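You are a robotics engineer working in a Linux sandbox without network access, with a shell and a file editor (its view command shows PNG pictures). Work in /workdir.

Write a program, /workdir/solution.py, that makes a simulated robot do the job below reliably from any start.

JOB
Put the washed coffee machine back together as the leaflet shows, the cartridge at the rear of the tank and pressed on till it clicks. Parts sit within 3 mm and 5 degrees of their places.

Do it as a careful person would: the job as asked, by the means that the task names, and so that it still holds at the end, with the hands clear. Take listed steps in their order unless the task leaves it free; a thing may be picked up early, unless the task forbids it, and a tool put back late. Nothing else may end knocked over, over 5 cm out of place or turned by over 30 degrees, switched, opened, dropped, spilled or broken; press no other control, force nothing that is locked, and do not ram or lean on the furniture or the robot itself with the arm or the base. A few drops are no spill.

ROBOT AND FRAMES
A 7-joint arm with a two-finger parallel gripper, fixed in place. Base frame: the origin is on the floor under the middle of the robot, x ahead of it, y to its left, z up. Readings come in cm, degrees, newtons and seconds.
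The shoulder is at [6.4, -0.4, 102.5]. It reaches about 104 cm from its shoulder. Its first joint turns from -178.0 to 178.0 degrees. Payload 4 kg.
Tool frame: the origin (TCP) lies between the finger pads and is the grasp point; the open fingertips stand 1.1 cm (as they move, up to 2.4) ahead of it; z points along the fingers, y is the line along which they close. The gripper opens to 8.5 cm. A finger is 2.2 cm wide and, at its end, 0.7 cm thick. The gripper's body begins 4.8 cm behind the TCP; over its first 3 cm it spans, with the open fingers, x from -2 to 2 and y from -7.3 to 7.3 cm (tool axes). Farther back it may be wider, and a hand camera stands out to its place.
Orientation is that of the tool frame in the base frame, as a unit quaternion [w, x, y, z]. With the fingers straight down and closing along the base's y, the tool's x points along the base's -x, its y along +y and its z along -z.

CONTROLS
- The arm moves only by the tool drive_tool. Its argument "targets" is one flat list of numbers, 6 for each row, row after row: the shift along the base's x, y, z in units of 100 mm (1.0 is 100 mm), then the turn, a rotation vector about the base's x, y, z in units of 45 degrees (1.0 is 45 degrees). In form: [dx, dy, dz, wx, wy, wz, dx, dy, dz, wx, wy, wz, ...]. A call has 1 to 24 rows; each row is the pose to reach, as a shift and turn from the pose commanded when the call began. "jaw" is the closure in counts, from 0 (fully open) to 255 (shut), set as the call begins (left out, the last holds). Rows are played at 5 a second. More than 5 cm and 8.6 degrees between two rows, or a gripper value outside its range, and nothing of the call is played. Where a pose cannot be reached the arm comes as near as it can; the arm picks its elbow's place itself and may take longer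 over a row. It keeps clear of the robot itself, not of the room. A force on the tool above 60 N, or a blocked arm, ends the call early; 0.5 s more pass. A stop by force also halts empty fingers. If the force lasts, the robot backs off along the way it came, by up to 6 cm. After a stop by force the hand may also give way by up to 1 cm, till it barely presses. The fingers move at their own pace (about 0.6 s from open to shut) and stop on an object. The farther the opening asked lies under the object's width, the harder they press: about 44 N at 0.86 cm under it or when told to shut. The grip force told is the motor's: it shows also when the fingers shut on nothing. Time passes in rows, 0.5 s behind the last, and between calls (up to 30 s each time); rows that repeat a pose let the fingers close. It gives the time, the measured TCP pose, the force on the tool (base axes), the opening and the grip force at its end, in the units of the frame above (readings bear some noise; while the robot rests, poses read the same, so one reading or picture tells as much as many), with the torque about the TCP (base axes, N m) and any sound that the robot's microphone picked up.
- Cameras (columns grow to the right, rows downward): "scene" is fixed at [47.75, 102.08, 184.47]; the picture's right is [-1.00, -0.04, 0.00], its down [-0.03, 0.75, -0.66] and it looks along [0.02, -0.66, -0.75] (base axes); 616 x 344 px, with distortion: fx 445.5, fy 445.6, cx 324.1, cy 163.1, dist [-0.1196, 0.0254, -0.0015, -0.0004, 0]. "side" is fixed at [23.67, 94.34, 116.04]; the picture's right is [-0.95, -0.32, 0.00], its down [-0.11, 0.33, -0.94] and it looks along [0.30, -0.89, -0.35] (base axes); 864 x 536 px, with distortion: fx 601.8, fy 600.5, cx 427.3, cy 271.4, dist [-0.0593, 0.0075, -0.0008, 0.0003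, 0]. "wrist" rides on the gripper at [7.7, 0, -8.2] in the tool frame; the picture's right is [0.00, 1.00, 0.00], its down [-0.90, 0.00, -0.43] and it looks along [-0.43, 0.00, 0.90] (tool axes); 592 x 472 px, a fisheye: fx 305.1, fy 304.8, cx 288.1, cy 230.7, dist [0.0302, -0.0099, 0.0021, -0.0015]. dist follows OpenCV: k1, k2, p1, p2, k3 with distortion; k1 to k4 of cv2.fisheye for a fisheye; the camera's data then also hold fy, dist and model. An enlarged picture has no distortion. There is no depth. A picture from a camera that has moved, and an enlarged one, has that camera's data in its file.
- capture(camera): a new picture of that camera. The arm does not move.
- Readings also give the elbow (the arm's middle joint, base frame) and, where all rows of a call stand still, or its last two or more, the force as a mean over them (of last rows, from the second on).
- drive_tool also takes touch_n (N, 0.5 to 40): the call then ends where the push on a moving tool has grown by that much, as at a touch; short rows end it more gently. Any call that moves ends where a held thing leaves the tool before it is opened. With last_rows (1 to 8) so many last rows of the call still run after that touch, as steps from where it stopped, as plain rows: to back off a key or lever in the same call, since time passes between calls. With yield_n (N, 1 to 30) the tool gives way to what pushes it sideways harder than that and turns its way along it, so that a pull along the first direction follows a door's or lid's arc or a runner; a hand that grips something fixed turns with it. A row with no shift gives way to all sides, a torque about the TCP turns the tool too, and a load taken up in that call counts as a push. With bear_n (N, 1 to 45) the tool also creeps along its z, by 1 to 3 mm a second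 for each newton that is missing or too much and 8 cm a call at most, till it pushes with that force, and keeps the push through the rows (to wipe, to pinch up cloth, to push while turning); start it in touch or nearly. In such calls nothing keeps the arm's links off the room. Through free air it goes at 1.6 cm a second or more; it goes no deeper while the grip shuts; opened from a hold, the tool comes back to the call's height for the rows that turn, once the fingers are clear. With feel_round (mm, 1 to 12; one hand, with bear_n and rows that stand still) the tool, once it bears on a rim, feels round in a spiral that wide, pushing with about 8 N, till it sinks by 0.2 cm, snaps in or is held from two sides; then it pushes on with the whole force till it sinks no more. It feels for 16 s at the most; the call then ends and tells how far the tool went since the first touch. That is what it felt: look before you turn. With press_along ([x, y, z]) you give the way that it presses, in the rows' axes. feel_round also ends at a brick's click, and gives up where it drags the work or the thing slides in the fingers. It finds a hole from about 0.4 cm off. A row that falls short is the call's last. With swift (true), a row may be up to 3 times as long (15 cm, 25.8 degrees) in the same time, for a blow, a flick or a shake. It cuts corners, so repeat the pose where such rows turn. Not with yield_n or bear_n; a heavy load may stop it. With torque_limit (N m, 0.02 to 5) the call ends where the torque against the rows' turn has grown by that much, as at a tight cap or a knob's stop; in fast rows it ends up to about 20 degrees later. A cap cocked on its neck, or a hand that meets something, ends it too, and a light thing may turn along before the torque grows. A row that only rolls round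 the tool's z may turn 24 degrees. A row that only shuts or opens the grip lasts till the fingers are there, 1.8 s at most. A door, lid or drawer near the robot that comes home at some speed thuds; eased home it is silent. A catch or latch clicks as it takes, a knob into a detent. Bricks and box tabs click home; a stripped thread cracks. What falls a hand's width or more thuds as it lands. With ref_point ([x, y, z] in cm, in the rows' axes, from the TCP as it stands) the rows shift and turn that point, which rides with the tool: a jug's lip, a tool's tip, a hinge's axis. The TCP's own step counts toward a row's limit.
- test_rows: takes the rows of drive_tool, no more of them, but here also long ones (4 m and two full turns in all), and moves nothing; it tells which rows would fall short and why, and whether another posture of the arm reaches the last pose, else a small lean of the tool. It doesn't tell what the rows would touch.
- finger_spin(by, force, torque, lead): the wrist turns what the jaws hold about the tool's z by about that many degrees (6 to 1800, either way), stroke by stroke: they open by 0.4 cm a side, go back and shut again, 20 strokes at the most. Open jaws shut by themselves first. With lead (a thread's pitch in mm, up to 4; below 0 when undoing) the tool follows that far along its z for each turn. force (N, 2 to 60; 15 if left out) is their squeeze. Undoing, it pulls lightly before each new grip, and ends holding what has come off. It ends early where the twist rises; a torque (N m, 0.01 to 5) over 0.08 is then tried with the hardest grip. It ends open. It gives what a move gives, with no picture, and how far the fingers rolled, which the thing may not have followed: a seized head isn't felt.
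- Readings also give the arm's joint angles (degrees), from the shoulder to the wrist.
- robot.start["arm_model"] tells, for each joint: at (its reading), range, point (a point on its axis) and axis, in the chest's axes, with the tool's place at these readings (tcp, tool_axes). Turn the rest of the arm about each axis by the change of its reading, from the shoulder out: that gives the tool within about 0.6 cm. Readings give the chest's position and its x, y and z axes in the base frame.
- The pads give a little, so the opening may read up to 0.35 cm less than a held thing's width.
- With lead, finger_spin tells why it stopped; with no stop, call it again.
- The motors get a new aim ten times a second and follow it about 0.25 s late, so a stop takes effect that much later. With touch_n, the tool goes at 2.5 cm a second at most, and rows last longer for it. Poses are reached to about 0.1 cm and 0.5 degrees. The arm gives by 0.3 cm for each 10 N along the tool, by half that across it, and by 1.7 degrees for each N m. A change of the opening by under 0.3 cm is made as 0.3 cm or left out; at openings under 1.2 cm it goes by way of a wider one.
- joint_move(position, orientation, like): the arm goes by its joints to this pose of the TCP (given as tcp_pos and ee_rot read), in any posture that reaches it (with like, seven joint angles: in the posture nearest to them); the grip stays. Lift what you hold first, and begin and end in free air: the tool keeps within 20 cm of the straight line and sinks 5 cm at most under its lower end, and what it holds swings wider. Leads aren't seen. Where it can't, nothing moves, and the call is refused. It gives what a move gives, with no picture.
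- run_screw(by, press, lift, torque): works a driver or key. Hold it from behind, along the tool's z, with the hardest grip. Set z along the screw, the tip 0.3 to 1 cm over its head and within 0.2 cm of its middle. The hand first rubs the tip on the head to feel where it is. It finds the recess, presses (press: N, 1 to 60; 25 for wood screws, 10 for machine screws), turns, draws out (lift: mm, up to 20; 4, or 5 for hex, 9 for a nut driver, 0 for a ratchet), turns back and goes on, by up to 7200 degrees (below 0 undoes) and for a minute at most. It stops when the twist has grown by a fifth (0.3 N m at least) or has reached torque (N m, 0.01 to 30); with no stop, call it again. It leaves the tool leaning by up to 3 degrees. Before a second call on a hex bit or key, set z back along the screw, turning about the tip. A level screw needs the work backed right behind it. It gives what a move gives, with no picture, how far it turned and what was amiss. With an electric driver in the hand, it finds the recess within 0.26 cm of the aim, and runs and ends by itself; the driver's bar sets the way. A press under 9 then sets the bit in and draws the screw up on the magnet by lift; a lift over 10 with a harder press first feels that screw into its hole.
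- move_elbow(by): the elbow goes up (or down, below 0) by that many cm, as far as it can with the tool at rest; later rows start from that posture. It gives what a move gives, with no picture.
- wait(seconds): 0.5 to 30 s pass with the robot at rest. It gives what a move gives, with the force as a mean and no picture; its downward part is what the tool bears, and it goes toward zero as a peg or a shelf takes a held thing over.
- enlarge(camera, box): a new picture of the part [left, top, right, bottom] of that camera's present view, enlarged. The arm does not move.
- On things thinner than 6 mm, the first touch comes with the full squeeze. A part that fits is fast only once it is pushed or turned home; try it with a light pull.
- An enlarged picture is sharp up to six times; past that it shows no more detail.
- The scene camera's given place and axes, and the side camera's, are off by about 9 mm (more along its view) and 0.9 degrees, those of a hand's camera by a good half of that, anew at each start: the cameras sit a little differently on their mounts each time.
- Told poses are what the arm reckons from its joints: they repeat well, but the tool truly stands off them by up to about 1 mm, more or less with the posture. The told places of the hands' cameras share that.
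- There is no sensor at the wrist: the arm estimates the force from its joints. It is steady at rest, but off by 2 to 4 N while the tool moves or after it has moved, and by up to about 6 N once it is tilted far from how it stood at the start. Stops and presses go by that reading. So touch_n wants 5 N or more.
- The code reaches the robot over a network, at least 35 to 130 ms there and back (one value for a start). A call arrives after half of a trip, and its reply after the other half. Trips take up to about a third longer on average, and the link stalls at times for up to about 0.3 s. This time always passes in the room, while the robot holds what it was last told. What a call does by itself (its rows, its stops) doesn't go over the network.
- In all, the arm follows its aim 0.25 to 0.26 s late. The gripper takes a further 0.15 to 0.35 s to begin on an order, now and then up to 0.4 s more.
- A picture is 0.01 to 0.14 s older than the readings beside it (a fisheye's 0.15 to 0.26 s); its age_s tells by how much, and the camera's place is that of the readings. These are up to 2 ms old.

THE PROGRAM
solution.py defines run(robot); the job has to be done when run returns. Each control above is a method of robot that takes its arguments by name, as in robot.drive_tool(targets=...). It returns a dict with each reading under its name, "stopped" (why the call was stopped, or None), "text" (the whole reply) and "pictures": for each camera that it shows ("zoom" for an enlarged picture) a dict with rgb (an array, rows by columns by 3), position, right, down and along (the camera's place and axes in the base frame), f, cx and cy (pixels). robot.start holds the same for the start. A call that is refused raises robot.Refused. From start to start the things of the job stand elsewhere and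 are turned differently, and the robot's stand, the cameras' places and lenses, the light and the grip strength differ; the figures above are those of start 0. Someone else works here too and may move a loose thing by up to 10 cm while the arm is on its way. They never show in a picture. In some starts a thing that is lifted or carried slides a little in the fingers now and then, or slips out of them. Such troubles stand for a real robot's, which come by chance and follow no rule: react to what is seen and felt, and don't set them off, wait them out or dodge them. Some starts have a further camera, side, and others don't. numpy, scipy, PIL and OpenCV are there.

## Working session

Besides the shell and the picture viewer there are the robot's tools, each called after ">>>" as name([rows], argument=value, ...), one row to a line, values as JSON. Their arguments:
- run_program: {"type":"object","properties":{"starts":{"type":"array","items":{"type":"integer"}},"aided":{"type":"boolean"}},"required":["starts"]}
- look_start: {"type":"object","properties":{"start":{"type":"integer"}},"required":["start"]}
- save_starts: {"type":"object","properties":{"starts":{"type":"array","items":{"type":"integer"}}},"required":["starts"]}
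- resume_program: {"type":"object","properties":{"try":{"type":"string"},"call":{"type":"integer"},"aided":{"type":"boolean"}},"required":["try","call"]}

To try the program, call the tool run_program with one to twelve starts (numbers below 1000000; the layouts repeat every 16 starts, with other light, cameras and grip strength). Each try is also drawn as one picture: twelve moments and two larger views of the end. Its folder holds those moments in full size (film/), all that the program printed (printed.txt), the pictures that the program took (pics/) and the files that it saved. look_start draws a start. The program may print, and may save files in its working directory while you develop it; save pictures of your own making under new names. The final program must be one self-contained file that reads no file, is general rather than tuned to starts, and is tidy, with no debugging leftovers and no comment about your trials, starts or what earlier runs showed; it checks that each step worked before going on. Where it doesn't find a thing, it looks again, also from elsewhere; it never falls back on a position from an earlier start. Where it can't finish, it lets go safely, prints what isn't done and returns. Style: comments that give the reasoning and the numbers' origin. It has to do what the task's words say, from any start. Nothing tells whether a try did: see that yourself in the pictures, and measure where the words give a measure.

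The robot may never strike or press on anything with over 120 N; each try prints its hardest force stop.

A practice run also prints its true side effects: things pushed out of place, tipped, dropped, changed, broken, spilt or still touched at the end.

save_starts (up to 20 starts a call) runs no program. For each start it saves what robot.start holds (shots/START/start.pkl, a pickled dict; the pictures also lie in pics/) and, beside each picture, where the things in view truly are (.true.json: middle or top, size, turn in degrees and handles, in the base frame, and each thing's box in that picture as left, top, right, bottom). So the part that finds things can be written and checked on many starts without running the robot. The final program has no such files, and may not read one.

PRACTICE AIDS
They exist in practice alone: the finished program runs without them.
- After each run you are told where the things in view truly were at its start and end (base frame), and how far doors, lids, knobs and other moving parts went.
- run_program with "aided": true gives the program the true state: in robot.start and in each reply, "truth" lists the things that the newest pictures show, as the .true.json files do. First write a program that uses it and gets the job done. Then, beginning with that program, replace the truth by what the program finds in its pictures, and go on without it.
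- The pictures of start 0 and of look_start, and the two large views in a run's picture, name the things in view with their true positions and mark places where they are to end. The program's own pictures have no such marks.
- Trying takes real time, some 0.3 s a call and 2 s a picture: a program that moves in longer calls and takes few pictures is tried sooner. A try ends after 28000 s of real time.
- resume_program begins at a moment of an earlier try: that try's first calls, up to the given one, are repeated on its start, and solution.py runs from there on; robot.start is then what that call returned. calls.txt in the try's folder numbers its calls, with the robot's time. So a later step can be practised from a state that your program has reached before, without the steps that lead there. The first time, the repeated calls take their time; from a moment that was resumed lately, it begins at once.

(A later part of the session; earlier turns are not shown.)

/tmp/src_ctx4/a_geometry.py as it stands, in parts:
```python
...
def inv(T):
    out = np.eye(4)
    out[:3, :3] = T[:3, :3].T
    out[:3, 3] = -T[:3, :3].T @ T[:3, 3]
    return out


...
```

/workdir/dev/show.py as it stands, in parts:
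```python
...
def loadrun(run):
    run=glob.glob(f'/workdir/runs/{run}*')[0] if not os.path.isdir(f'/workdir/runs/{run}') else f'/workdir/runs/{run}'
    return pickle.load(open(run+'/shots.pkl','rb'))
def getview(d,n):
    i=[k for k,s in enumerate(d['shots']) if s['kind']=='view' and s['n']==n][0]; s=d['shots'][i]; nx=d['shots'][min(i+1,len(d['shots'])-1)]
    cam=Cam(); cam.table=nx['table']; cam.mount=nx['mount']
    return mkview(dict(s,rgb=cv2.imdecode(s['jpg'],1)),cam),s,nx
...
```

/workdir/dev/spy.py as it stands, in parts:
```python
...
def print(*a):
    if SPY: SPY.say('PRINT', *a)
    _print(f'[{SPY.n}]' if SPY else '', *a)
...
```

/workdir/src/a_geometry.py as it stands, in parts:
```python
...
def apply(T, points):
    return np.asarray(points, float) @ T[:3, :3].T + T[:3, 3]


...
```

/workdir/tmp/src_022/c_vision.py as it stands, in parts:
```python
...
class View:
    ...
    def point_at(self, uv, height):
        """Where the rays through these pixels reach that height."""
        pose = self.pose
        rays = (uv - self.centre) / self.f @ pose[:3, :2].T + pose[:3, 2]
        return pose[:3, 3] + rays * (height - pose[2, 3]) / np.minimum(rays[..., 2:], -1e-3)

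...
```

```bash
cd /workdir; cat src/c_vision.py
```

```text
from b_parts import *


# ----------------------------------------------------------------------------------------
# Pictures.
# ----------------------------------------------------------------------------------------
def camera_pose(picture):
    return frame(picture['position'], picture['right'], picture['down'], picture['along'])


def lens_pixels(picture, points):
    """Where points, given in the camera's frame, fall in a picture that has lens distortion."""
    matrix = np.array([[picture['f'], 0, picture['cx']], [0, picture['fy'], picture['cy']], [0, 0, 1]])
    project = cv2.fisheye.projectPoints if picture['model'] == 'fisheye' else cv2.projectPoints
    points = np.ascontiguousarray(points, float).reshape(-1, 1, 3)
    return project(points, np.zeros(3), np.zeros(3), matrix, np.array(picture['dist'], float))[0][:, 0]


def sample(image, uv):
    """The image's values at the pixel positions in an array of rows by columns by 2."""
    uv = uv.astype(np.float32)
    return cv2.remap(image, uv[..., 0], uv[..., 1], cv2.INTER_LINEAR, borderMode=cv2.BORDER_REPLICATE)


def tones(rgb):
    """Log brightness, redness and blueness. A change of light or exposure only shifts these."""
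    r, g, b = np.moveaxis(np.log(cv2.GaussianBlur(rgb.astype(np.float32), (0, 0), 1.0) + 8), -1, 0)
    return np.stack([(r + g + b) / 3, r - g, b - g], -1)


# How much the bare table varies in those three within a picture.
TABLE_SPREAD = np.array([0.22, 0.025, 0.035], np.float32)


def table_likeness(tone, table):
    return np.exp(-0.5 * np.sum(((tone - table) / TABLE_SPREAD) ** 2, -1))


def table_tone(tone):
    """The commonest of the light ones among these tones: the floor and most parts are darker."""
    tone = tone[::len(tone) // 600 + 1]
    tone = tone[tone[:, 0] > np.percentile(tone[:, 0], 85) - 0.5]
    like = table_likeness(tone[:, None], tone)
    weights = like[like.sum(1).argmax()]
    return weights @ tone / weights.sum()


def find_table(pictures):
    """The table's frame: the rectangle of its size that covers most of what has its colour.
    That is the commonest light colour round the spot that the scene camera is aimed at."""
    span = np.arange(-170, 171.0)
    x, y = np.meshgrid(span, span)
    ground = np.stack([x, y, np.full_like(x, TABLE_HEIGHT)], -1)
    _, _, sight, eye = camera_pose(pictures['scene'])[:3].T
    aimed_at = np.linalg.norm(ground - eye - sight * (TABLE_HEIGHT - eye[2]) / sight[2], axis=-1) < 35
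    evidence = np.zeros(x.shape, np.float32)
    for picture in (pictures['scene'], pictures['wrist']):
        local = apply(inv(camera_pose(picture)), ground)
        uv = lens_pixels(picture, local).reshape(*x.shape, 2)
        seen = (local[..., 2] > 0.6 * np.linalg.norm(local, axis=-1)) & np.all(
            (uv > 0) & (uv < picture['rgb'].shape[1::-1]), -1)
        if seen[aimed_at].mean() > 0.25:
            tone = sample(tones(picture['rgb']), uv)
            # Things hide parts of the table, so another colour tells less than its own does.
            evidence += seen * (table_likeness(tone, table_tone(tone[seen & aimed_at])) - 0.15)
    best = (-np.inf, None)
    for yaw in range(0, 180, 2):
        turned = cv2.getRotationMatrix2D((170, 170), yaw, 1)
        cover = cv2.blur(cv2.warpAffine(evidence, turned, x.shape), tuple(2 * TABLE_HALF.astype(int) + 1))
        _, score, _, spot = cv2.minMaxLoc(cover)
        if score > best[0]:
            middle = cv2.invertAffineTransform(turned) @ [*spot, 1] - 170
            best = (score, shift(*middle, TABLE_HEIGHT) @ turn(Z, yaw))
    table = best[1]
    return table if table[:2, 1] @ table[:2, 3] > 0 else table @ turn(Z, 180)


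class Camera:
    """The wrist camera. `mount` is how it truly sits against its told pose; see `fit`."""

    def __init__(self, robot, tool, table):
        self.robot, self.lens, self.table = robot, robot.start['pictures']['wrist'], table
        self.on_tool = inv(tool) @ camera_pose(self.lens)
        self.mount = np.eye(4)

    def view(self, tool, opening, middle, radius):
        """An enlarged picture of the ball round `middle`, as far as the camera sees it."""
        local = apply(inv(tool @ self.on_tool), middle)
        size = np.array(self.lens['rgb'].shape[1::-1])
        half = np.clip(self.lens['f'] * np.arctan2(radius, np.linalg.norm(local)), 45, size[1] / 2 - 1)
        centre = np.clip(lens_pixels(self.lens, local)[0], half, size - half)
        box = [int(v) for v in (*(centre - half), *(centre + half))]
        picture = self.robot.enlarge(camera='wrist', box=box)['pictures']['zoom']
        return View(picture, self, tool, opening)


class View:
    """A picture without distortion, with the pose and opening that the hand had."""

    def __init__(self, picture, camera, tool, opening):
        self.rgb, self.camera, self.tool, self.maps = picture['rgb'], camera, tool, {}
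        # The camera's told place is off against the TCP's by a millimetre or two that doesn't turn
        # with the hand, so it is reckoned from the TCP.
        self.told, self.f = camera_pose(picture), picture['f']
        self.told[:3, 3] = apply(tool, camera.on_tool[:3, 3])
        self.centre = np.array([picture['cx'], picture['cy']])
        self.size = np.array(self.rgb.shape[1::-1])
        self.fingers = finger_model(round(opening, 1))
        # Bodies whose edges a search is to pass over.
        self.known = []

    @property
    def pose(self):
        return self.told @ self.camera.mount

    def light(self):
        """Log brightness makes edges in shade and in light alike; the offset holds the grain down."""
        return np.log(self.rgb.astype(np.float32) / 255 + 0.12)

    def tone(self):
        """The picture's tones less those of the table in it."""
        tone = tones(self.rgb)
        uv = np.stack(np.meshgrid(*[np.arange(4, size, 8) for size in self.size]), -1).reshape(-1, 2)
        table = self.camera.table
        spots = apply(inv(table), self.point_at(uv, table[2, 3]))
        uv = uv[np.all(np.abs(spots[:, :2]) < TABLE_HALF, 1)] if np.mean(np.abs(spots[:, :2]) < TABLE_HALF) > 0.6 else uv
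        return tone - table_tone(tone[uv[:, 1], uv[:, 0]]).astype(np.float32)

    def point_at(self, uv, height):
        """Where the rays through these pixels reach that height."""
        pose = self.pose
        rays = (uv - self.centre) / self.f @ pose[:3, :2].T + pose[:3, 2]
        return pose[:3, 3] + rays * (height - pose[2, 3]) / np.minimum(rays[..., 2:], -1e-3)

    def nears(self, body, more=0.0):
        """Whether the ball round a body, made larger by `more`, reaches into the picture."""
        middle = apply(body[1], body[0].middle)
        scale = self.scale(middle)
        off = np.abs(self.pixels(middle) - self.size / 2) - self.size / 2
        return scale < self.f / 3 and off.max() < (body[0].reach + more) * scale

    def pixels(self, points):
        local = apply(inv(self.pose), points)
        return local[..., :2] / np.maximum(local[..., 2:], 1e-3) * self.f + self.centre

    def scale(self, point):
        """Pixels to a centimetre at that point."""
        return self.f / max(apply(inv(self.pose), point)[2], 1e-3)

    def shows(self, points, bodies=()):
        """Which points are in the picture, and behind neither a finger nor a body (model, pose)."""
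        uv = self.pixels(points)
        seen = np.all((uv > 3) & (uv < self.size - 4), 1)
        for model, pose in [(self.fingers, self.tool), *bodies]:
            back = inv(pose)
            seen[seen] = ~model.hides(apply(back, self.pose[:3, 3]), apply(back, points[seen]))
        return seen

    def edges(self, body, others):
        """The body's visible edges, a point every 5 pixels: points and directions in its own frame."""
        model, pose = body
        middle = apply(pose, model.middle)
        contour = model.contour(apply(inv(pose), self.pose[:3, 3]), max(5 / self.scale(middle), model.reach / 60))
        seen = self.shows(apply(pose, contour['points']), [other for other in others if other is not body])
        return {key: value[seen] for key, value in contour.items()}

    def steps_across(self, uv, normals, reach):
        """The six strongest steps in colour along each normal: where (pixels), and how clear (0 to 1)."""
        offsets = np.arange(-reach, reach + 1.0)
        lines = uv[:, None] + offsets[:, None] * normals[:, None]
        beside = normals[:, None, ::-1] * [-1, 1]
        profile = sum(sample(self.light, lines + k * beside) for k in range(-2, 3)) / 5
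        slope = np.linalg.norm(gaussian_filter1d(profile, 0.9, axis=1, order=1), axis=2)
        a, b, c = slope[:, :-2], slope[:, 1:-1], slope[:, 2:]
        peaks = np.where((b > a) & (b >= c), b, 0)
        places = offsets[1:-1] + np.clip(0.5 * (a - c) / np.minimum(a - 2 * b + c, -1e-9), -0.5, 0.5)
        best = np.argsort(-peaks, 1)[:, :6]
        return np.take_along_axis(places, best, 1), np.take_along_axis(peaks, best, 1)


# ----------------------------------------------------------------------------------------
# Fitting a model's edges to pictures.
# ----------------------------------------------------------------------------------------
# The slope of log brightness, per pixel, at which an edge counts half: twice that of the grain.
FAINT_EDGE = 0.03
# A thing that is there has 0.6 to 0.9 of its edges borne out, a wrong guess mostly under 0.45.
GOOD, SURE, SEEN = 0.68, 0.58, 0.45


class Guess:
    """Bodies (model, pose) that move as one, and how far they may be off: `give` holds cm and
    degrees along and about the axes of the frame `about`. `fit` corrects the poses, and sets
    `support` to the share of their edges that the pictures bear out."""

    def __init__(self, bodies, give, about):
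        self.bodies, self.give, self.about = list(bodies), np.array(give, float), about
        self.motion, self.support, self.count = np.eye(4), 0.0, 0

    @property
    def pose(self):
        return self.bodies[0][1]

    def move(self, motion):
        self.bodies = [(model, motion @ pose) for model, pose in self.bodies]
        self.about, self.motion = motion @ self.about, motion @ self.motion


def fit(views, guesses, others, spread=0.5, calibrate=False):
    """Moves the guesses till their edges lie on those in the pictures; `others` may hide them.
    `spread` is how far from its model edge a picture edge is looked for at first (cm). With
    `calibrate`, which takes views from several sides, the camera's mount and the height that
    all the guesses stand at are corrected too."""
    camera = views[0].camera
    # The mount is said to be off by about 0.5 cm and 0.5 degrees.
    give = np.concatenate([guess.give for guess in guesses] + [calibrate * np.r_[[0.6] * 6, 2.0]])
    weights, total = 1 / np.maximum(give, 1e-4) ** 2, np.zeros(len(give))
    for step, width in enumerate(np.geomspace(spread, 0.04, 4 + int(4 * spread ** 0.5 * (1 + calibrate)))):
        if step % 2 == 0:
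            bodies = [body for guess in guesses for body in guess.bodies] + others
            edges = [(view, g, b, view.edges(body, bodies)) for view in views
                     for g, guess in enumerate(guesses) for b, body in enumerate(guess.bodies) if view.nears(body)]
        rows = []
        for view, g, b, edge in edges:
            if len(edge['points']) > 3:
                own, common, *found = edge_rows(view, guesses[g].bodies[b][1], edge, guesses[g].about, width)
                slopes = np.zeros((len(own), len(give)))
                slopes[:, 6 * g:6 * g + 6], slopes[:, -7:] = own, common
                rows.append((slopes, *found, np.full(len(own), g)))
        if not rows:
            return
        slopes, offsets, strength, widths, owner = (np.concatenate(column) for column in zip(*rows))
        clear = strength ** 2 / (strength ** 2 + FAINT_EDGE ** 2)
        change = np.zeros(len(give))
        for _ in range(4):
            # Each point weighs the steps near it, strong ones more, against having no edge at all.
            nearness = np.exp(-0.5 * ((offsets - (slopes @ change)[:, None]) / widths[:, None]) ** 2)
            belief = clear * (1 + np.minimum(strength / 0.1, 2)) * nearness
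            belief /= belief.sum(1, keepdims=True) + 0.15
            # Neighbouring points share their errors, so ten of them count as one.
            weighted = slopes.T / widths ** 2 / 10
            change = np.linalg.solve(weighted * belief.sum(1) @ slopes + np.diag(weights),
                                     weighted @ np.sum(belief * offsets, 1) - weights * total)
        total += change
        borne_out = np.max(clear * nearness ** 0.5, 1)
        for g, guess in enumerate(guesses):
            guess.move(shift(0, 0, change[-1]) @ guess.about @ twist(change[6 * g:6 * g + 6]) @ inv(guess.about))
            guess.count = np.sum(owner == g)
            # A few points prove little: ten without an edge are counted in.
            guess.support = borne_out[owner == g].sum() / (guess.count + 10)
        if calibrate:
            camera.mount = camera.mount @ twist(change[-7:-1])


def refine(views, guess, others, spread):
    """The best of several fits of a guess. The first keeps to the nearest edges, as a wide search
    may slide onto a neighbouring line; the others have to do clearly better. While the fit is
    poor, more are begun to either side along each way that the guess may give."""
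    steps = [sign * 1.5 * guess.give * axis for axis in np.eye(6)[guess.give > 0.1] for sign in (-1, 1)]
    best = None
    for count, (step, width) in enumerate([(np.zeros(6), 0.12), (np.zeros(6), spread)] + [(s, 0.25) for s in steps]):
        if count > 1 and best.support > GOOD:
            break
        trial = copy.copy(guess)
        trial.move(guess.about @ twist(step) @ inv(guess.about))
        fit(views, [trial], others, width)
        if best is None or trial.support > best.support + 0.03:
            best = trial
    return best


def edge_rows(view, pose, edge, about, width):
    """For each edge point: how it moves across its edge with its body's pose, and with the mount
    and the height; the steps found across it (cm), their strengths, and the width they count in."""
    points = apply(pose, edge['points'])
    uv = view.pixels(points)
    tangent = unit(view.pixels(points + 0.01 * edge['tangent'] @ pose[:3, :3].T) - uv)
    normals = tangent[:, ::-1] * [-1, 1]
    local = apply(inv(view.pose), points)
    scale = view.f / local[:, 2]
    offsets, strength = view.steps_across(uv, normals, min(int(3 * width * scale.mean()) + 4, 120))
    across = np.column_stack([normals, -np.sum(normals * local[:, :2], 1) / local[:, 2]])
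    turned = across @ (inv(about) @ view.pose)[:3, :3].T
    own = np.hstack([turned, np.radians(np.cross(apply(inv(about), points), turned))])
    common = np.column_stack([-across, -np.radians(np.cross(local, across)), across @ view.pose[2, :3]])
    return own, common, offsets / scale[:, None], strength, np.maximum(width, 1 / scale)


# ----------------------------------------------------------------------------------------
# Searching pictures for a part.
# ----------------------------------------------------------------------------------------
# The parts' colours as ranges of the three tones less the table's, from pictures in varied light.
COLOURS = {
    'dark': [(-9, -0.6), (-0.09, 0.02), (-0.02, 0.2)],
    'brown': [(-9, -0.5), (0.08, 0.55), (-0.4, 0.02)],
    'gold': [(-9, 9), (0.05, 0.7), (-9, -0.45)],
    'red': [(-1.5, 9), (0.22, 9), (-0.15, 0.15)],
    'blue': [(-1.5, 9), (-9, -0.16), (0.2, 9)],
    'teal': [(-1.1, -0.3), (-0.25, -0.06), (0.03, 0.2)],
    'glass': [(-0.7, -0.1), (-0.14, -0.03), (0.0, 0.08)],
    'steel': [(-0.9, 9), (-0.06, 0.005), (0.025, 0.13)],
    'white': [(-0.7, 9), (-0.035, 0.005), (0.025, 0.08)],
    'paper': [(-1.5, 9), (-0.06, 0.03), (0.025, 0.13)],
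}
DIRECTIONS = 8
# A search covers tiles of this many cells to either side; a cell is a 22nd of the part's reach.
TILE = 20


def colour_match(tone, colour):
    """1 inside the colour's ranges, falling to 0 a little outside them."""
    low, high = np.array(COLOURS[colour], np.float32).T
    outside = np.maximum(low - tone, tone - high) / np.array([0.25, 0.03, 0.02], np.float32)
    return np.clip(1 - outside.max(-1), 0, 1)


def colour_support(views, body, others):
    """The share of the body's visible surface that has its colour in the pictures. Glass has it only
    with the table behind it."""
    model, pose = body
    points, face = model.surface(300)
    points, matches = apply(pose, points), [np.zeros(3)]
    for view in filter(lambda view: view.nears(body), views):
        seen = model.facing(apply(inv(pose), view.pose[:3, 3]))[face]
        seen[seen] = view.shows(points[seen], [body, *others])
        clear = seen & (model.colours[face] == 'glass')
        seen[clear] = view.shows(view.point_at(view.pixels(points[clear]), view.camera.table[2, 3]), others)
        tone = sample(view.tone, view.pixels(points)[None])[0]
        matches += [colour_match(tone[seen & (model.colours[face] == colour)], colour)
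                    for colour in set(model.colours)]
    return float(np.concatenate(matches).mean())


def edge_directions(run):
    """The numbers of the maps for edges that run along these steps in a picture."""
    return np.round(np.arctan2(run[..., 0], -run[..., 1]) / np.pi * DIRECTIONS).astype(int) % DIRECTIONS


def known_edges(view, size):
    """For each direction, where in the picture, shrunk to that size, the known bodies have an edge."""
    known = np.zeros((DIRECTIONS, *size[::-1]), bool)
    for body in filter(view.nears, view.known):
        edge = view.edges(body, view.known)
        uv, ahead = (view.pixels(apply(body[1], edge['points'] + step * edge['tangent'])) for step in (0, 0.01))
        column, row = (uv * size / view.size).astype(int).T
        known[edge_directions(ahead - uv), row, column] = True
    return maximum_filter(known, (3, 5, 5), mode=('wrap', 'constant', 'constant'))


def feature_maps(view, level):
    """The picture, shrunk by 2 ** (level / 2), as maps of how well each spot suits an edge of
    each direction, each colour, and the lack of each colour (0 to 100)."""
    if level not in view.maps:
        size = tuple(np.round(view.size / 2 ** (level / 2)).astype(int))
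        light = cv2.resize(view.light, size, interpolation=cv2.INTER_AREA)
        gx, gy = (cv2.Sobel(light, cv2.CV_32F, *order) / 8 for order in ((1, 0), (0, 1)))
        power = np.sum(gx ** 2 + gy ** 2, -1)
        maps = []
        for angle in np.arange(DIRECTIONS) * np.pi / DIRECTIONS:
            share = np.sum((gx * np.cos(angle) + gy * np.sin(angle)) ** 2, -1) / (power + 1e-9)
            edge = cv2.dilate(share ** 3 * power / (power + (1.5 * FAINT_EDGE) ** 2), np.ones((3, 3)))
            # Where there are edges all round, as in print, one more means little.
            maps.append(edge - 0.5 * cv2.blur(edge, (15, 15)))
        maps = list(np.where(known_edges(view, size), np.minimum(maps, 0.15), maps))
        tone = cv2.resize(view.tone, size, interpolation=cv2.INTER_AREA)
        colours = [colour_match(tone, colour) for colour in COLOURS]
        maps = (100 * np.clip(maps + colours + [1 - colour for colour in colours], 0, 1)).astype(np.uint8)
        view.maps[level] = np.pad(maps, ((0, 0), (2 * TILE + 1,) * 2, (2 * TILE + 1,) * 2), constant_values=20)
    return view.maps[level]


@functools.lru_cache(maxsize=None)
def template(model, direction):
    """A model as seen from a direction: 64 edge points, their directions, and 48 points for
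    colour with their maps' numbers, the last 16 of them just outside the outline."""
    eye = model.middle + 6 * model.reach * unit(direction)
    contour = model.contour(eye, model.reach / 25)
    points, face = model.surface(400)
    seen = model.facing(eye)[face] & ~model.hides(eye, points)
    beside = contour['points'] + contour['out'] * model.reach / 8
    free = ~model.hides(eye, beside + model.reach * unit(beside - eye) * 2)

    def evenly(among, count):
        return np.flatnonzero(among)[np.linspace(0, np.sum(among) - 1, count).astype(int)]

    edge, inside, outside = evenly(np.ones(len(free)), 64), evenly(seen, 32), evenly(free, 16)
    maps = [DIRECTIONS + list(COLOURS).index(model.colours[f]) for f in np.r_[face[inside], contour['face'][outside]]]
    return (contour['points'][edge], contour['tangent'][edge], np.concatenate([points[inside], beside[outside]]),
            np.array(maps) + len(COLOURS) * (np.arange(48) >= 32))


def tile_scores(view, model, poses, cell, tile):
    """Slides the pictures of a model at these poses, which share their middle, by up to `tile` steps
    of about a cell each way. Returns the scores by pose, row and column, and the step in pixels."""
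    middle = apply(poses[0], model.middle)
    level = max(0, round(2 * np.log2(cell * view.scale(middle))))
    maps, zoom = feature_maps(view, level), 2 ** (level / 2)
    sights = np.einsum('nji,j->ni', poses[:, :3, :3], unit(view.pose[:3, 3] - middle))
    points, tangents, spots, spot_maps = (np.array(column) for column in zip(
        *[template(model, tuple(sight)) for sight in np.round(3 * sights)]))

    def pixels(local):
        return view.pixels(local @ poses[:, :3, :3].transpose(0, 2, 1) + poses[:, None, :3, 3])

    edge_maps = edge_directions(pixels(points + 0.01 * tangents) - pixels(points))
    windows = np.lib.stride_tricks.sliding_window_view(maps, (2 * tile + 1,) * 2, axis=(1, 2))
    corner = np.round((pixels(np.concatenate([points, spots], 1)) + 0.5) / zoom + 2 * TILE - tile + 0.5).astype(int)
    corner = np.clip(corner, 0, np.array(windows.shape[2:0:-1]) - 1)
    return windows[np.hstack([edge_maps, spot_maps]), corner[..., 1], corner[..., 0]].sum(1, dtype=np.uint16), zoom


def match_tile(view, model, poses, cell):
    """The best score and pose of a model that is slid over a level tile."""
    middle = apply(poses[0], model.middle)
    scores, zoom = tile_scores(view, model, poses, cell, TILE)
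    best, row, column = np.unravel_index(scores.argmax(), scores.shape)
    found = view.point_at(view.pixels(middle) + zoom * (np.array([column, row]) - TILE), middle[2])
    return int(scores.max()), shift(found - middle) @ poses[best]


def search(views, part, rests, around, radius, table):
    """Rough poses of a part resting on the table within the radius, the best first."""
    model = part.model
    cell = max(model.reach / 22, 0.17)
    pitch = 1.8 * TILE * cell
    span = np.arange(-np.ceil(radius / pitch - 0.5), np.ceil(radius / pitch - 0.5) + 1) * pitch
    found = []
    for rest in rests:
        # Turning an upright part by a turn that leaves it the same shows nothing new.
        turns = part.turns if abs(rest[2, 2]) > 0.99 else 1
        turned = np.array([turn(Z, yaw) @ rest for yaw in (np.arange(0, 360 / turns, 7.5) if turns else [0])])
        for x, y in itertools.product(span, span):
            spot = apply(inv(table), around)[:2] + (x, y)
            if np.hypot(x, y) < radius + pitch / 2 and np.all(np.abs(spot) < TABLE_HALF + pitch / 4):
                poses = shift(apply(table, (*spot, 0))) @ turned
                middle = apply(poses[0], model.middle)
                found += [match_tile(view, model, poses, cell) for view in views
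                          if view.nears((model, poses[0]), pitch / 2 - model.reach)
                          and view.scale(middle) * cell > 0.7]
    return [pose for _, pose in sorted(found, key=lambda match: -match[0])]


@functools.lru_cache(maxsize=None)
def all_turns(part):
    """A part, with its middle on the origin, turned every way in steps of about 15 degrees."""
    slants = np.degrees(np.arccos(np.linspace(1, -1, 190)))
    return np.array([turn(Z, 137.5 * k) @ turn(Y, slant) @ turn(Z, spin) @ shift(-part.model.middle)
                     for k, slant in enumerate(slants) for spin in (np.arange(0, 360 / part.turns, 15) if part.turns else [0])])


def search_anyhow(views, part, around, radius, others, height):
    """Rough poses of a part that lies on or in other things, within the radius; the best first.
    Neither its height nor its tilt is known, so space is searched cube by cube in all views together."""
    model, turned, found = part.model, all_turns(part), []
    cell, points = model.reach / 14, model.surface(40)[0]
    cube = cell * (np.indices((15, 15, 15)).reshape(3, -1).T - 7)
    count = int(np.ceil(radius / (15 * cell) - 0.5))

    def gaps(spots):
        return np.min([body.distance(apply(inv(place), spots)) for body, place in others], 0)

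    for centre in around + 15 * cell * (np.indices((2 * count + 1,) * 3).reshape(3, -1).T - count):
        seeing = [view for view in views if view.nears((model, shift(centre - model.middle)), -model.reach / 2)]
        if len(seeing) < 2 or gaps(centre[None])[0] > 2 * model.reach:
            continue
        spots = centre + cube
        spots = spots[(spots[:, 2] > height + 0.3) & (np.abs(gaps(spots) - model.reach / 2) < model.reach / 2 + 1)]
        for poses in np.array_split(shift(centre) @ turned, len(turned) // 190) if len(spots) else []:
            total = 0
            for view in seeing:
                scores, zoom = tile_scores(view, model, poses, cell, 12)
                column, row = np.clip(np.round((view.pixels(spots) - view.pixels(centre)) / zoom).astype(int) + 12, 0, 24).T
                total = total + scores[:, row, column] / np.float32(len(seeing))
            found += [(total[k].max(), shift(spots[total[k].argmax()] - centre) @ poses[k])
                      for k in np.argsort(-total.max(1))[:12]]
    for _, pose in sorted(found, key=lambda match: -match[0]):
        surface = apply(pose, points)
        if surface[:, 2].min() > height - 3 * cell and abs(gaps(surface).min()) < 3 * cell:
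            yield pose
```

```bash
cd /workdir; cat dev/show.py; cat dev/spy.py; cat lg; ls runs | tail -30
```

```text
"""show.py RUN n1 n2 ... : views (by call number) with the scene as believed just after them"""
from data import *
import argparse
ap=argparse.ArgumentParser(); ap.add_argument('run'); ap.add_argument('n',nargs='+'); ap.add_argument('-c',type=int,default=3); ap.add_argument('-s',type=int,default=500); ap.add_argument('-b',action='store_true'); ap.add_argument('-p',action='store_true')
def loadrun(run):
    run=glob.glob(f'/workdir/runs/{run}*')[0] if not os.path.isdir(f'/workdir/runs/{run}') else f'/workdir/runs/{run}'
    return pickle.load(open(run+'/shots.pkl','rb'))
def getview(d,n):
    i=[k for k,s in enumerate(d['shots']) if s['kind']=='view' and s['n']==n][0]; s=d['shots'][i]; nx=d['shots'][min(i+1,len(d['shots'])-1)]
    cam=Cam(); cam.table=nx['table']; cam.mount=nx['mount']
    return mkview(dict(s,rgb=cv2.imdecode(s['jpg'],1)),cam),s,nx
def bodies_of(st,tool):
    b=[(PARTS[k].model,p) for k,p in st['poses'].items()]
    if st['held']: b.append((PARTS[st['held']].model,tool@inv(st['grip'])))
    return b
if __name__=='__main__':
    a=ap.parse_args(); d=loadrun(a.run); ns=[]
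    for x in a.n:
        if '-' in x: lo,hi=map(int,x.split('-')); ns+=[s['n'] for s in d['shots'] if s['kind']=='view' and lo<=s['n']<=hi]
        else: ns.append(int(x))
    ims=[]
    for n in ns:
        v,s,nx=getview(d,n); st=s if a.b or nx['held']!=s['held'] else nx
        b=[x for x in bodies_of(st,v.tool) if v.nears(x)]
        im=draw(v,[] if a.p else b,size=a.s); cv2.putText(im,str(n),(5,20),0,.6,(255,255,0),2); ims.append(im)
    sheet(ims,min(a.c,len(ims)))
import pickle, time as _time, traceback
np.set_printoptions(suppress=True, precision=2, linewidth=200)
class Spy:
    def __init__(s, r):
        s.r = r; s.start = r.start; s.Refused = r.Refused; s.n = 0; s.t = r.start.get('time_s', 0)
        s.things = {t['name']: t for t in r.start.get('truth', []) or []}; s.fresh = set(); s.log = open('log.txt', 'w'); s.depth = 0
    def say(s, *a):
        _print(f'[{s.n:4d} {s.t:6.1f}]', ' ' * s.depth + ' '.join(str(x) for x in a), file=s.log, flush=True)
    def __getattr__(s, k):
        f = getattr(s.r, k)
        def g(**kw):
            try: rep = f(**kw)
            except Exception as e:
                s.n += 1; s.say('REFUSED', k, e); raise
            s.n += 1; s.t = rep.get('time_s', s.t)
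            if rep.get('truth') and k in ('enlarge', 'capture'):
                s.fresh = {t['name'] for t in rep['truth']}
                for t in rep['truth']: s.things[t['name']] = t
            if k not in ('enlarge', 'capture'):
                o = {a: b for a, b in kw.items() if a not in ('targets', 'position', 'orientation', 'like')}
                snd = [(a, b) for a, b in rep.items() if 'sound' in a or 'hear' in a]
                s.say('.', k[:5], len(kw.get('targets', [])) // 6, o or '', np.array(rep['tcp_pos']), 'F', np.array(rep.get('mean force', rep['contact_force'])), 'w', rep['gripper_width'],
                      'q', np.round(rep['joint angles']).astype(int), rep['stopped'] or '', snd or '')
                if rep.get('heard') and rep['heard'] != 'snap': print('HEARD', s.n, rep['heard'], JOB.held)
            return rep
        return g
SPY = None; JOB = None; SHOTS = []
def errors(names):
    out = []
    tp = truth_poses([t for n, t in SPY.things.items() if n in SPY.fresh])
    for n in names:
        pose = JOB.in_hand()[0][1] if n == JOB.held else JOB.scene.poses.get(n)
        if pose is None or n not in tp or n in ('leaflet', 'block'): continue
        m = PARTS[n].model; t = [t for t in SPY.things.values() if TRUTH_NAMES.get(t['name']) == n][0]
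        d = apply(pose, m.middle + (n == 'machine') * np.array([0, 0.2, -0.125])) - t['centre']; k = PARTS[n].turns
        yaw = (heading(pose[:3, 0]) - t['yaw'] + 180 / k) % (360 / k) - 180 / k if k else 0
        out.append(f"{n}: d{d} yaw {yaw:.1f} tilt {angle_between(pose[:3, 2], Z):.1f}/{t.get('tilt', 0)}")
    return '; '.join(out)
def state():
    return dict(poses={k: v.copy() for k, v in JOB.scene.poses.items()}, bases=dict(JOB.scene.bases), table=JOB.scene.table.copy(), mount=JOB.camera.mount.copy(), held=JOB.held, grip=JOB.grip,
                width=JOB.width, lost=dict(JOB.lost), n=SPY.n, t=SPY.t, tool=JOB.arm.pose, angles=JOB.arm.angles, opening=JOB.arm.opening,
                extra={k: copy.deepcopy(v) for k, v in vars(JOB).items() if k not in ('arm', 'scene', 'camera', 'held', 'grip', 'width', 'lost')}, things=dict(SPY.things), fresh=set(SPY.fresh))
def traced(cls, name, after=None, keep=False):
    f = getattr(cls, name)
    def g(self, *a, **kw):
        SPY.say('>', name, *[x for x in a if isinstance(x, str)]); SPY.depth += 1; t = _time.process_time()
        if keep: SHOTS.append(dict(kind='state', what=name, args=[x for x in a if isinstance(x, str)], **state()))
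        try: r = f(self, *a, **kw)
        except Exception as e:
            SPY.depth -= 1; SPY.say('<!', name, repr(e)); raise
        SPY.depth -= 1
        if after: SPY.say('<', name, after(self, r, *a), f'({_time.process_time() - t:.1f}s)')
        return r
    setattr(cls, name, g)
def describe(pl):
    out = []
    for st, g in pl.path:
        w = st.cost[:, g].argmin(); T = st.tool(w, g)
        out.append(f"{st.base or 't'}[{angle_between(T[:3,2],-Z):.0f}{'r%d'%st.ways[w][1] if st.ways[w][1] else ''}{'f%.1f'%st.ways[w][2] if st.ways[w][2] else ''} c{st.cost[w,g]:.1f}]")
    gs = [g for _, g in pl.path[::2]]
    return ' '.join(out) + ' grips ' + ' '.join(f'{apply(pl.grips[g],(0,0,fingertip(pl.widths[g])))}a{heading(pl.grips[g][:3,1]):.0f}w{pl.widths[g]:.1f}/c{pl.costs[g]:.1f}' for g in gs)
_fit = fit
def fit(views, guesses, others, *a, **kw):
    before = [g.pose.copy() for g in guesses]
    _fit(views, guesses, others, *a, **kw)
    names = {id(p.model): n for n, p in PARTS.items()}
    for g, b in zip(guesses, before):
        m = g.bodies[0][0]
        SPY.say('fit', names.get(id(m)), f'sup {g.support:.2f} n {g.count} moved', apply(g.pose, m.middle) - apply(b, m.middle), rotvec(g.pose @ inv(b)))
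_view = Camera.view
def view(self, *a):
    v = _view(self, *a)
    if SHOTS and 'after' not in SHOTS[-1]: pass
    SHOTS.append(dict(state(), kind='view', jpg=cv2.imencode('.png', v.rgb)[1], told=v.told, f=v.f, centre=v.centre))
    SPY.say('view', SPY.n); return v
Camera.view = view
_init = Job.__init__
def init(self, robot):
    global JOB
    JOB = self; _init(self, robot)
Job.__init__ = init
traced(Planner, 'next_step', lambda s, r, *a: describe(s))
traced(Job, 'survey', lambda s, r: 'mount ' + str(s.camera.mount[:3, 3]) + str(rotvec(s.camera.mount)) + f' h {s.scene.height:.2f} lost {list(s.lost)}')
for _n in ('take', 'put'): traced(Job, _n, lambda s, r, n, *a: errors([n, 'machine']), True)
for _n in ('refit', 'line_up', 'measure', 'sits', 'tell_ends', 'find', 'find_in_holder', 'settle'): traced(Job, _n, lambda s, r, n, *a: f'{r} ' + errors(dict.fromkeys([n, PARTS[n].carrier] if s.held == n else [n])))
traced(Job, 'refit_held', lambda s, r, *a: f'{r} ' + errors([s.held]))
for _n in ('lower', 'press'): traced(Job, _n, lambda s, r, *a: r)
for _n in ('travel', 'calibrate', 'let_go', 'review', 'straighten'): traced(Job, _n)
def verdict():
    """true end places against the seats (needs aided)"""
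    if not SPY.things: return ''
    for cam in ('wrist', 'scene'): SPY.capture(camera=cam)
    T = {TRUTH_NAMES.get(k): t for k, t in SPY.things.items()}
    m = T['machine']; M = shift(m['centre']) @ turn(Z, m['yaw']) @ shift(-PARTS['machine'].model.middle - [0, 0.2, -0.125]); out = []
    for n in ORDER:
        p = PARTS[n]; t = T.get(n)
        if t is None: out.append(n + ' ?'); continue
        d = apply(inv(M), t['centre']) - apply(p.seat, p.model.middle); k = p.turns
        yaw = (t['yaw'] - m['yaw'] + 180 / k) % (360 / k) - 180 / k if k else 0
        if np.linalg.norm(d) > 0.22 or abs(yaw) > 2.5 or t.get('tilt', 0) > 2: out.append(f"{n} {d} yaw {yaw:.0f} tilt {t.get('tilt')}")
    return 'OFF: ' + '; '.join(out)
_print = print
def print(*a):
    if SPY: SPY.say('PRINT', *a)
    _print(f'[{SPY.n}]' if SPY else '', *a)
_run = run
def run(robot):
    global SPY
    SPY = Spy(robot)
    try:
        if 'RESUME' in globals():
            first = pickle.loads(RESUME); SPY.start = first['start']; st = first['state']; SPY.n = st['n']; SPY.things = st['things']
            def survey(self):
                self.arm.note(SPY.drive_tool(targets=[0.0] * 6)); self.scene.poses, self.scene.bases = st['poses'], st['bases']; self.scene.table[:] = st['table']; self.camera.mount = st['mount']
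                self.held, self.grip, self.width, self.lost = st['held'], st['grip'], st['width'], st['lost']; vars(self).update(st['extra'])
            Job.survey = survey
        _run(SPY)
    except Exception:
        SPY.say(traceback.format_exc()); print(traceback.format_exc()[-400:])
    finally:
        if JOB is not None and hasattr(JOB, 'lost'): SHOTS.append(dict(kind='state', what='end', args=[], **state()))
        pickle.dump(dict(shots=SHOTS, start={k: v for k, v in SPY.start.items()}), open('shots.pkl', 'wb'))
        try: print(verdict())
        except Exception as e: print('verdict', repr(e))
        print('calls', SPY.n, 'time', SPY.t, 'cpu', round(_time.process_time()))
#!/bin/sh
# lg RUN FROM TO [pattern to drop] : log lines between these calls
awk -v a=$2 -v b=$3 '{n=substr($0,2,4)+0; if (n>=a && n<=b) print}' /workdir/runs/$1/log.txt | grep -Ev "${4:-^$}" | sed 's/stopped in row \([0-9]*\): the force on the tool changed.*/TOUCH@\1/; s/  */ /g' | cut -c1-${W:-190}
017_start10
017_start11
017_start12
017_start14
017_start15
017_start5
017_start6
017_start8
021_start1000
021_start1001
021_start1002
021_start1003
021_start1004
021_start1005
021_start1006
021_start1007
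021_start1008
021_start1010
021_start1011
021_start1014
022_start1016
022_start1017
022_start1018
022_start1019
022_start1020
022_start1021
022_start1024
022_start1025
022_start1026
022_start1028
```

```bash
cd /workdir/dev; python3 show.py 022_start1018 443 -c 1 -s 900; W=200 ../lg 022_start1018 436 452 'fit |view'
```

```text
[ 436 811.9] . drive 9 {'touch_n': 7.0} [39.9 28.19 81.11] F [-1.6 -1. 0.6] w 0.8 q [76 63 0 99 61 78 17] 
[ 436 811.9] < lower 0 (0.0s)
[ 436 811.9] > let_go
[ 437 813.8] . drive 5 {'jaw': 198} [39.89 28.19 81.1 ] F [-1.69 -1.06 0.41] w 1.96 q [76 63 0 99 61 78 17] 
[ 438 816.1] . drive 9 [35.53 31.65 83.17] F [-1.1 -1.5 0.4] w 1.96 q [81 62 -3 94 56 84 20] 
[ 439 816.1] < put scoop: d[ 2.54 -1.85 -2.83] yaw 12.8 tilt 8.7/30; machine: d[ 0.16 -0.06 -0.04] yaw 0.6 tilt 0.0/0 (2.7s)
[ 439 816.1] > take scoop
[ 439 816.1] > next_step
[ 439 816.1] < next_step block[9 c0.0] machine[0f2.0 c2.6] grips [0. 0. 8.25]a-90w1.8/c0.7 (0.2s)
[ 439 816.1] > travel
[ 440 817.9] . drive 4 [35.45 31.64 94.8 ] F [-2.4 -0.8 -1.9] w 1.96 q [80 48 -4 96 56 92 30] 
[ 441 820.9] . joint 0 [39.84 28.47 90.9 ] F [-1. 0.8 -1.4] w 1.96 q [ 45 26 -1 101 12 53 12] 
[ 442 822.9] . drive 5 {'jaw': 171} [39.84 28.48 90.9 ] F [-1.11 0.68 -1.12] w 2.76 q [ 45 26 -1 101 12 53 12] [('heard', 'thud, thud')]
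[ 442 822.9] PRINT HEARD 442 thud, thud None
[ 444 823.8] . drive 1 {'touch_n': 12.0} [39.75 28.47 90.8 ] F [ 0.2 -0.4 -1.9] w 2.76 q [ 45 26 -1 101 12 53 11] 
[ 445 823.8] <! take Trouble('the scoop is not where it was')
[ 445 823.8] PRINT Trying again: the scoop is not where it was.
[ 445 823.8] > travel
[ 446 826.0] . joint 0 [ 36.67 23.97 112.55] F [-0.1 0.2 -1.3] w 2.76 q [42 2 2 91 2 75 -9] 
[ 447 828.4] . drive 5 {'jaw': 0} [ 36.69 23.99 112.52] F [ 0.06 0.05 -1.57] w 8.52 q [42 2 2 91 2 75 -9] 
[ 448 829.1] . drive 1 {'touch_n': 12.0} [ 36.72 23.96 112.55] F [-0.1 0.3 -1. ] w 8.52 q [41 2 2 91 1 76 -9] 
[ 449 829.1] > find_in_holder block
[ 449 829.1] < find_in_holder False (0.0s)
[ 449 829.1] > find block
[ 449 829.1] < find True (0.3s)
[ 449 829.1] > travel
[ 450 830.9] . joint 0 [ 36.96 23.91 107.09] F [-0.9 -1.4 0.6] w 8.52 q [ 41 3 2 100 1 66 -9] 
[ 451 831.6] . drive 1 {'touch_n': 12.0} [ 36.94 24.03 107.29] F [-0.5 -1.2 -1.3] w 8.52 q [ 41 3 2 100 2 66 -10] 
[ 452 831.6] > find_in_holder scoop
[ 452 831.6] < find_in_holder False (0.1s)
[ 452 831.6] > find scoop
[ 452 831.6] < find False (0.6s)
[ 452 831.6] > travel
```

View /workdir/tmp/a.png

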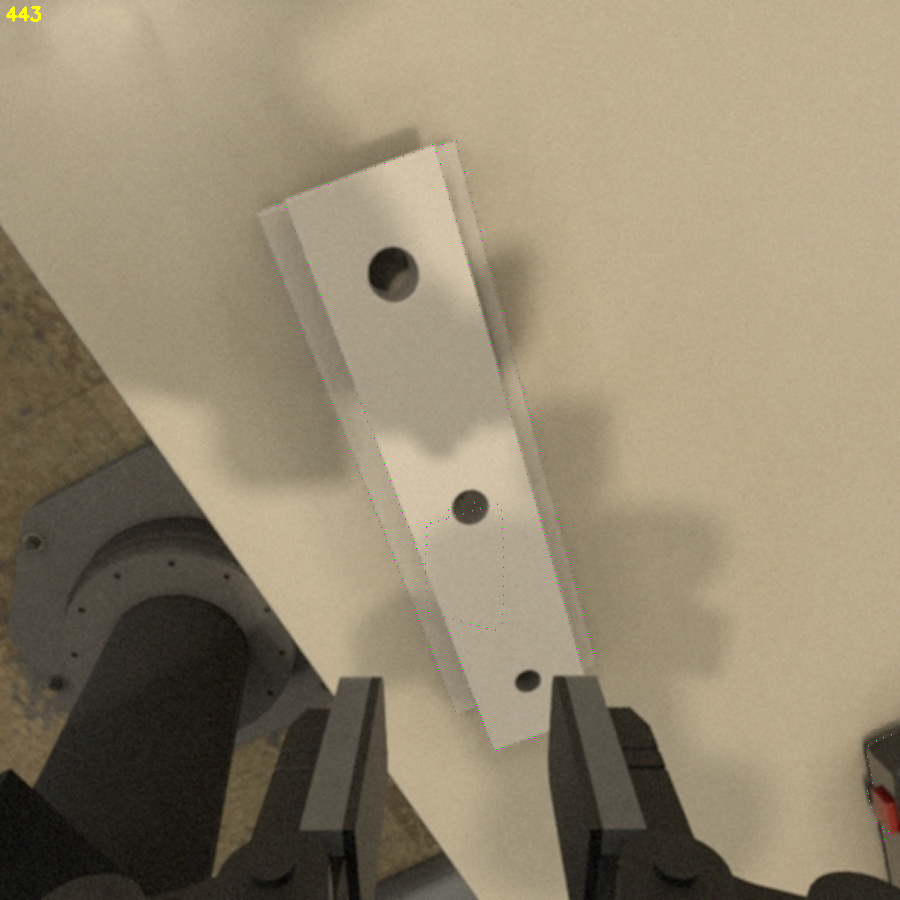

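```bash
cd /workdir/dev; cat > /tmp/holes.py <<'E'
import sys; sys.path.insert(0,'/workdir/dev')
from show import *
d=loadrun('022_start1018'); v,s,nx=getview(d,443)
B=nx['poses']['block']
g=v.rgb.mean(2); m=(g<95).astype(np.uint8)
cs,_=cv2.findContours(m,cv2.RETR_EXTERNAL,cv2.CHAIN_APPROX_NONE)
for c in cs:
    p=apply(inv(B),v.point_at(c[:,0].astype(float),B[2,3]+3.2))
    if len(c)>15 and np.abs(p[:,0]).max()<9.4 and np.abs(p[:,1]).max()<2:
        (x,y),r=cv2.minEnclosingCircle(p[:,:2].astype(np.float32)); print(x,y,r, p[:,:2].max(0)-p[:,:2].min(0))
E
python3 /tmp/holes.py; cat ../src/a_geometry.py | sed -n 60,241p
```

```text
7.007771015167236 0.0078086815774440765 0.47223055362701416 [0.93 0.92]
0.011772235855460167 0.006497384048998356 0.5602775812149048 [1.09 1.1 ]
-7.003973484039307 0.0036642251070588827 0.6763759255409241 [1.34 1.34]
    return T


def apply(T, points):
    return np.asarray(points, float) @ T[:3, :3].T + T[:3, 3]


def heading(v):
    return np.degrees(np.arctan2(v[1], v[0]))


def angle_between(a, b):
    return np.degrees(np.arccos(np.clip(np.sum(unit(a) * unit(b), -1), -1, 1)))


# ----------------------------------------------------------------------------------------
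# Solids. Each has a mesh (to predict its edges in a picture) and a distance function (to
# keep the hand off it).
# ----------------------------------------------------------------------------------------
class Box:
    """A box between the given x, y and z bounds, with edges rounded by `radius`."""

    def __init__(self, x, y, z, colour=None, radius=0.0, place=np.eye(4)):
        bounds = np.array([(-b, b) if np.isscalar(b) else b for b in (x, y, z)], float)
        self.place = place @ shift(bounds.mean(1))
        self.half = np.abs(bounds[:, 1] - bounds[:, 0]) / 2
        self.colour, self.radius = colour, radius

    def mesh(self):
        signs = np.array([(i, j, k) for i in (-1, 1) for j in (-1, 1) for k in (-1, 1)])
        # Three steps to a quarter circle follow a rounded edge within 3 % of its radius.
        c, s = np.cos(np.pi / 6), 0.5
        ball = np.array([(1, 0, 0), (0, 1, 0), (0, 0, 1), (c, s, 0), (s, c, 0), (c, 0, s), (s, 0, c),
                         (0, c, s), (0, s, c), unit([1, 1, 1])] if self.radius else [(0, 0, 0)], float)
        corners = self.half - self.radius + self.radius * ball
        points = (signs[:, None] * corners).reshape(-1, 3)
        faces = ConvexHull(points).simplices
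        a, b, c = points[faces.T]
        inward = np.sum(np.cross(b - a, c - a) * a, 1) < 0
        faces[inward] = faces[inward, ::-1]
        return apply(self.place, points), faces

    def distance(self, points):
        q = np.abs(apply(inv(self.place), points)) - self.half + self.radius
        return np.linalg.norm(np.maximum(q, 0), axis=-1) + np.minimum(q.max(-1), 0) - self.radius


class Lathe:
    """A turned shape: a closed outline of (radius, height) pairs, counter-clockwise."""

    def __init__(self, outline, colour=None, place=np.eye(4)):
        self.outline, self.colour, self.place = np.array(outline, float), colour, place

    def mesh(self, n=32):
        a = np.arange(n) * 2 * np.pi / n
        r, z = self.outline.T[:, :, None]
        points = np.stack([r * np.cos(a), r * np.sin(a), z + 0 * a], -1).reshape(-1, 3)
        index = np.arange(len(points)).reshape(-1, n)
        index = np.where(r == 0, index[:, :1], index)
        p, q = index, np.roll(index, -1, 1)
        s, t = np.roll(p, -1, 0), np.roll(q, -1, 0)
        faces = np.concatenate([np.stack([p, q, t], -1), np.stack([p, t, s], -1)]).reshape(-1, 3)
        return apply(self.place, points), faces[np.all(faces != np.roll(faces, 1, 1), 1)]

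    def distance(self, points):
        local = apply(inv(self.place), points)
        r, z = np.hypot(local[..., 0], local[..., 1]), local[..., 2]
        nearest, inside = np.full(r.shape, np.inf), np.zeros(r.shape, bool)
        for (r0, z0), (r1, z1) in zip(self.outline, np.roll(self.outline, -1, 0)):
            if r0 == r1 == 0:
                continue
            dr, dz = r1 - r0, z1 - z0
            u = np.clip(((r - r0) * dr + (z - z0) * dz) / (dr * dr + dz * dz), 0, 1)
            nearest = np.minimum(nearest, np.hypot(r - r0 - u * dr, z - z0 - u * dz))
            if dz:
                inside ^= ((z0 > z) != (z1 > z)) & (r < r0 + (z - z0) * dr / dz)
        return np.where(inside, -nearest, nearest)


def rod(radius, z0, z1, colour=None, bevel=0.0, place=np.eye(4)):
    side = [(radius - bevel, z0), (radius, z0 + bevel), (radius, z1 - bevel), (radius - bevel, z1)]
    return Lathe([(0, z0)] + (side if bevel else side[1:3]) + [(0, z1)], colour, place)


def ring(inner, outer, z0, z1, colour=None, place=np.eye(4)):
    return Lathe([(inner, z0), (outer, z0), (outer, z1), (inner, z1)], colour, place)


def along(a, b):
    """A frame at a whose z points to b, for two points with the same y."""
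    d = np.subtract(b, a)
    return shift(a) @ turn(Y, np.degrees(np.arctan2(d[0], d[2])))


def walls(x, y, z, thickness, colour=None, radius=0.0, place=np.eye(4)):
    """Four walls round a rectangle of the inner half widths x and y."""
    return ([Box(x + thickness, (s * y, s * (y + thickness)), z, colour, radius, place) for s in (-1, 1)]
            + [Box((s * x, s * (x + thickness)), y + radius, z, colour, radius, place) for s in (-1, 1)])


class Model:
    """A thing made of solids. `hull`, if given, stands for it in the distance function."""

    def __init__(self, solids, hull=None):
        self.hull = hull or solids
        points, faces, colours, count = [], [], [], 0
        for solid in solids:
            p, f = solid.mesh()
            points.append(p)
            faces.append(f + count)
            colours += [solid.colour] * len(f)
            count += len(p)
        self.points, self.faces = np.concatenate(points), np.concatenate(faces)
        self.colours = np.array(colours)
        a, b, c = self.points[self.faces.T]
        self.normals = unit(np.cross(b - a, c - a))
        self.areas = np.linalg.norm(np.cross(b - a, c - a), axis=1) / 2
        outer = self.points if hull is None else np.concatenate([solid.mesh()[0] for solid in hull])
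        low, high = outer.min(0), outer.max(0)
        self.middle, self.half = (low + high) / 2, (high - low) / 2
        self.reach = np.linalg.norm(self.points - self.middle, axis=1).max()
        # Every edge of a closed mesh occurs twice, so sorting pairs up its two faces.
        pairs = np.sort(np.stack([self.faces, np.roll(self.faces, -1, 1)], -1).reshape(-1, 2), 1)
        order = np.lexsort(pairs.T)
        edges, sides = pairs[order[::2]], (order // 3).reshape(-1, 2)
        bend = np.sum(self.normals[sides[:, 0]] * self.normals[sides[:, 1]], 1)
        self.edges, self.sides = edges[bend < 0.9999], sides[bend < 0.9999]
        # On white, a chamfer's creases are too faint to be seen.
        self.sharp = bend[bend < 0.9999] < np.cos(np.radians(np.where(self.colours[self.sides[:, 0]] == 'white', 60, 40)))

    def distance(self, points):
        return np.min([solid.distance(points) for solid in self.hull], 0)

    def surface(self, count):
        """Points spread evenly over the surface, and the faces they lie on."""
        face = np.searchsorted(np.cumsum(self.areas), (np.arange(count) + 0.5) / count * self.areas.sum())
        # Multiples of two irrational numbers fill a triangle more evenly than random ones.
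        u = np.arange(count)[:, None] * [0.7548777, 0.5698403] % 1
        u = np.where(u.sum(1, keepdims=True) > 1, 1 - u, u)
        a, b, c = self.points[self.faces[face].T]
        return a + u[:, :1] * (b - a) + u[:, 1:] * (c - a), face

    def facing(self, eye):
        return np.sum(self.normals * (eye - self.points[self.faces[:, 0]]), 1) > 0

    def hides(self, eye, points, slack=0.03):
        """Which points lie behind this thing by more than the slack, seen from the eye."""
        rays = points - eye
        length = np.linalg.norm(rays, axis=1)
        u = np.clip(rays @ (self.middle - eye) / length ** 2, 0, 1)
        near = np.linalg.norm(eye + u[:, None] * rays - self.middle, axis=1) < self.reach
        out = np.zeros(len(points), bool)
        if near.any():
            # Written in a triangle's three corner rays, a ray that passes through it has three
            # positive weights, and their sum is its length in units of the way to the triangle.
            corners = self.points[self.faces[self.facing(eye)]] - eye
            corners = corners[np.abs(np.linalg.det(corners)) > 1e-9]
            inverse = np.linalg.inv(corners).transpose(2, 1, 0).astype(np.float32)
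            w = [rays[near].astype(np.float32) @ m for m in inverse]
            out[near] = np.any((w[0] > 0) & (w[1] > 0) & (w[2] > 0)
                               & (w[0] + w[1] + w[2] > 1 + slack / length[near, None]), 1)
        return out

    def contour(self, eye, spacing):
        """Points on the outlines and sharp edges seen from the eye. With each come the edge's
        direction, the way across it that leads off its visible face, and that face."""
        front = self.facing(eye)[self.sides]
        drawn = np.flatnonzero((front[:, 0] != front[:, 1]) | (self.sharp & front.all(1)))
        a, b = self.points[self.edges[drawn].T]
        # Edges are measured as the eye sees them, so those seen end-on get few points.
        length = np.linalg.norm(np.cross(b - a, unit((a + b) / 2 - eye)), axis=1)
        ends = np.cumsum(length)
        s = np.arange(spacing / 2, ends[-1], spacing)
        k = np.searchsorted(ends, s)
        u = 1 - (ends[k] - s) / length[k]
        points, tangent, edge = a[k] + u[:, None] * (b - a)[k], unit(b - a)[k], drawn[k]
        face = self.sides[edge, np.where(front[edge, 0], 0, 1)]
        out = unit(np.cross(tangent, points - eye))
        out *= np.sign(np.sum(out * (points - self.points[self.faces[face]].mean(1)), 1))[:, None]
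        seen = ~self.hides(eye, points + 0.01 * out)
        return dict(points=points[seen], tangent=tangent[seen], out=out[seen], face=face[seen],
                    outline=~front[edge[seen]].all(1), edge=edge[seen], u=u[seen])
```

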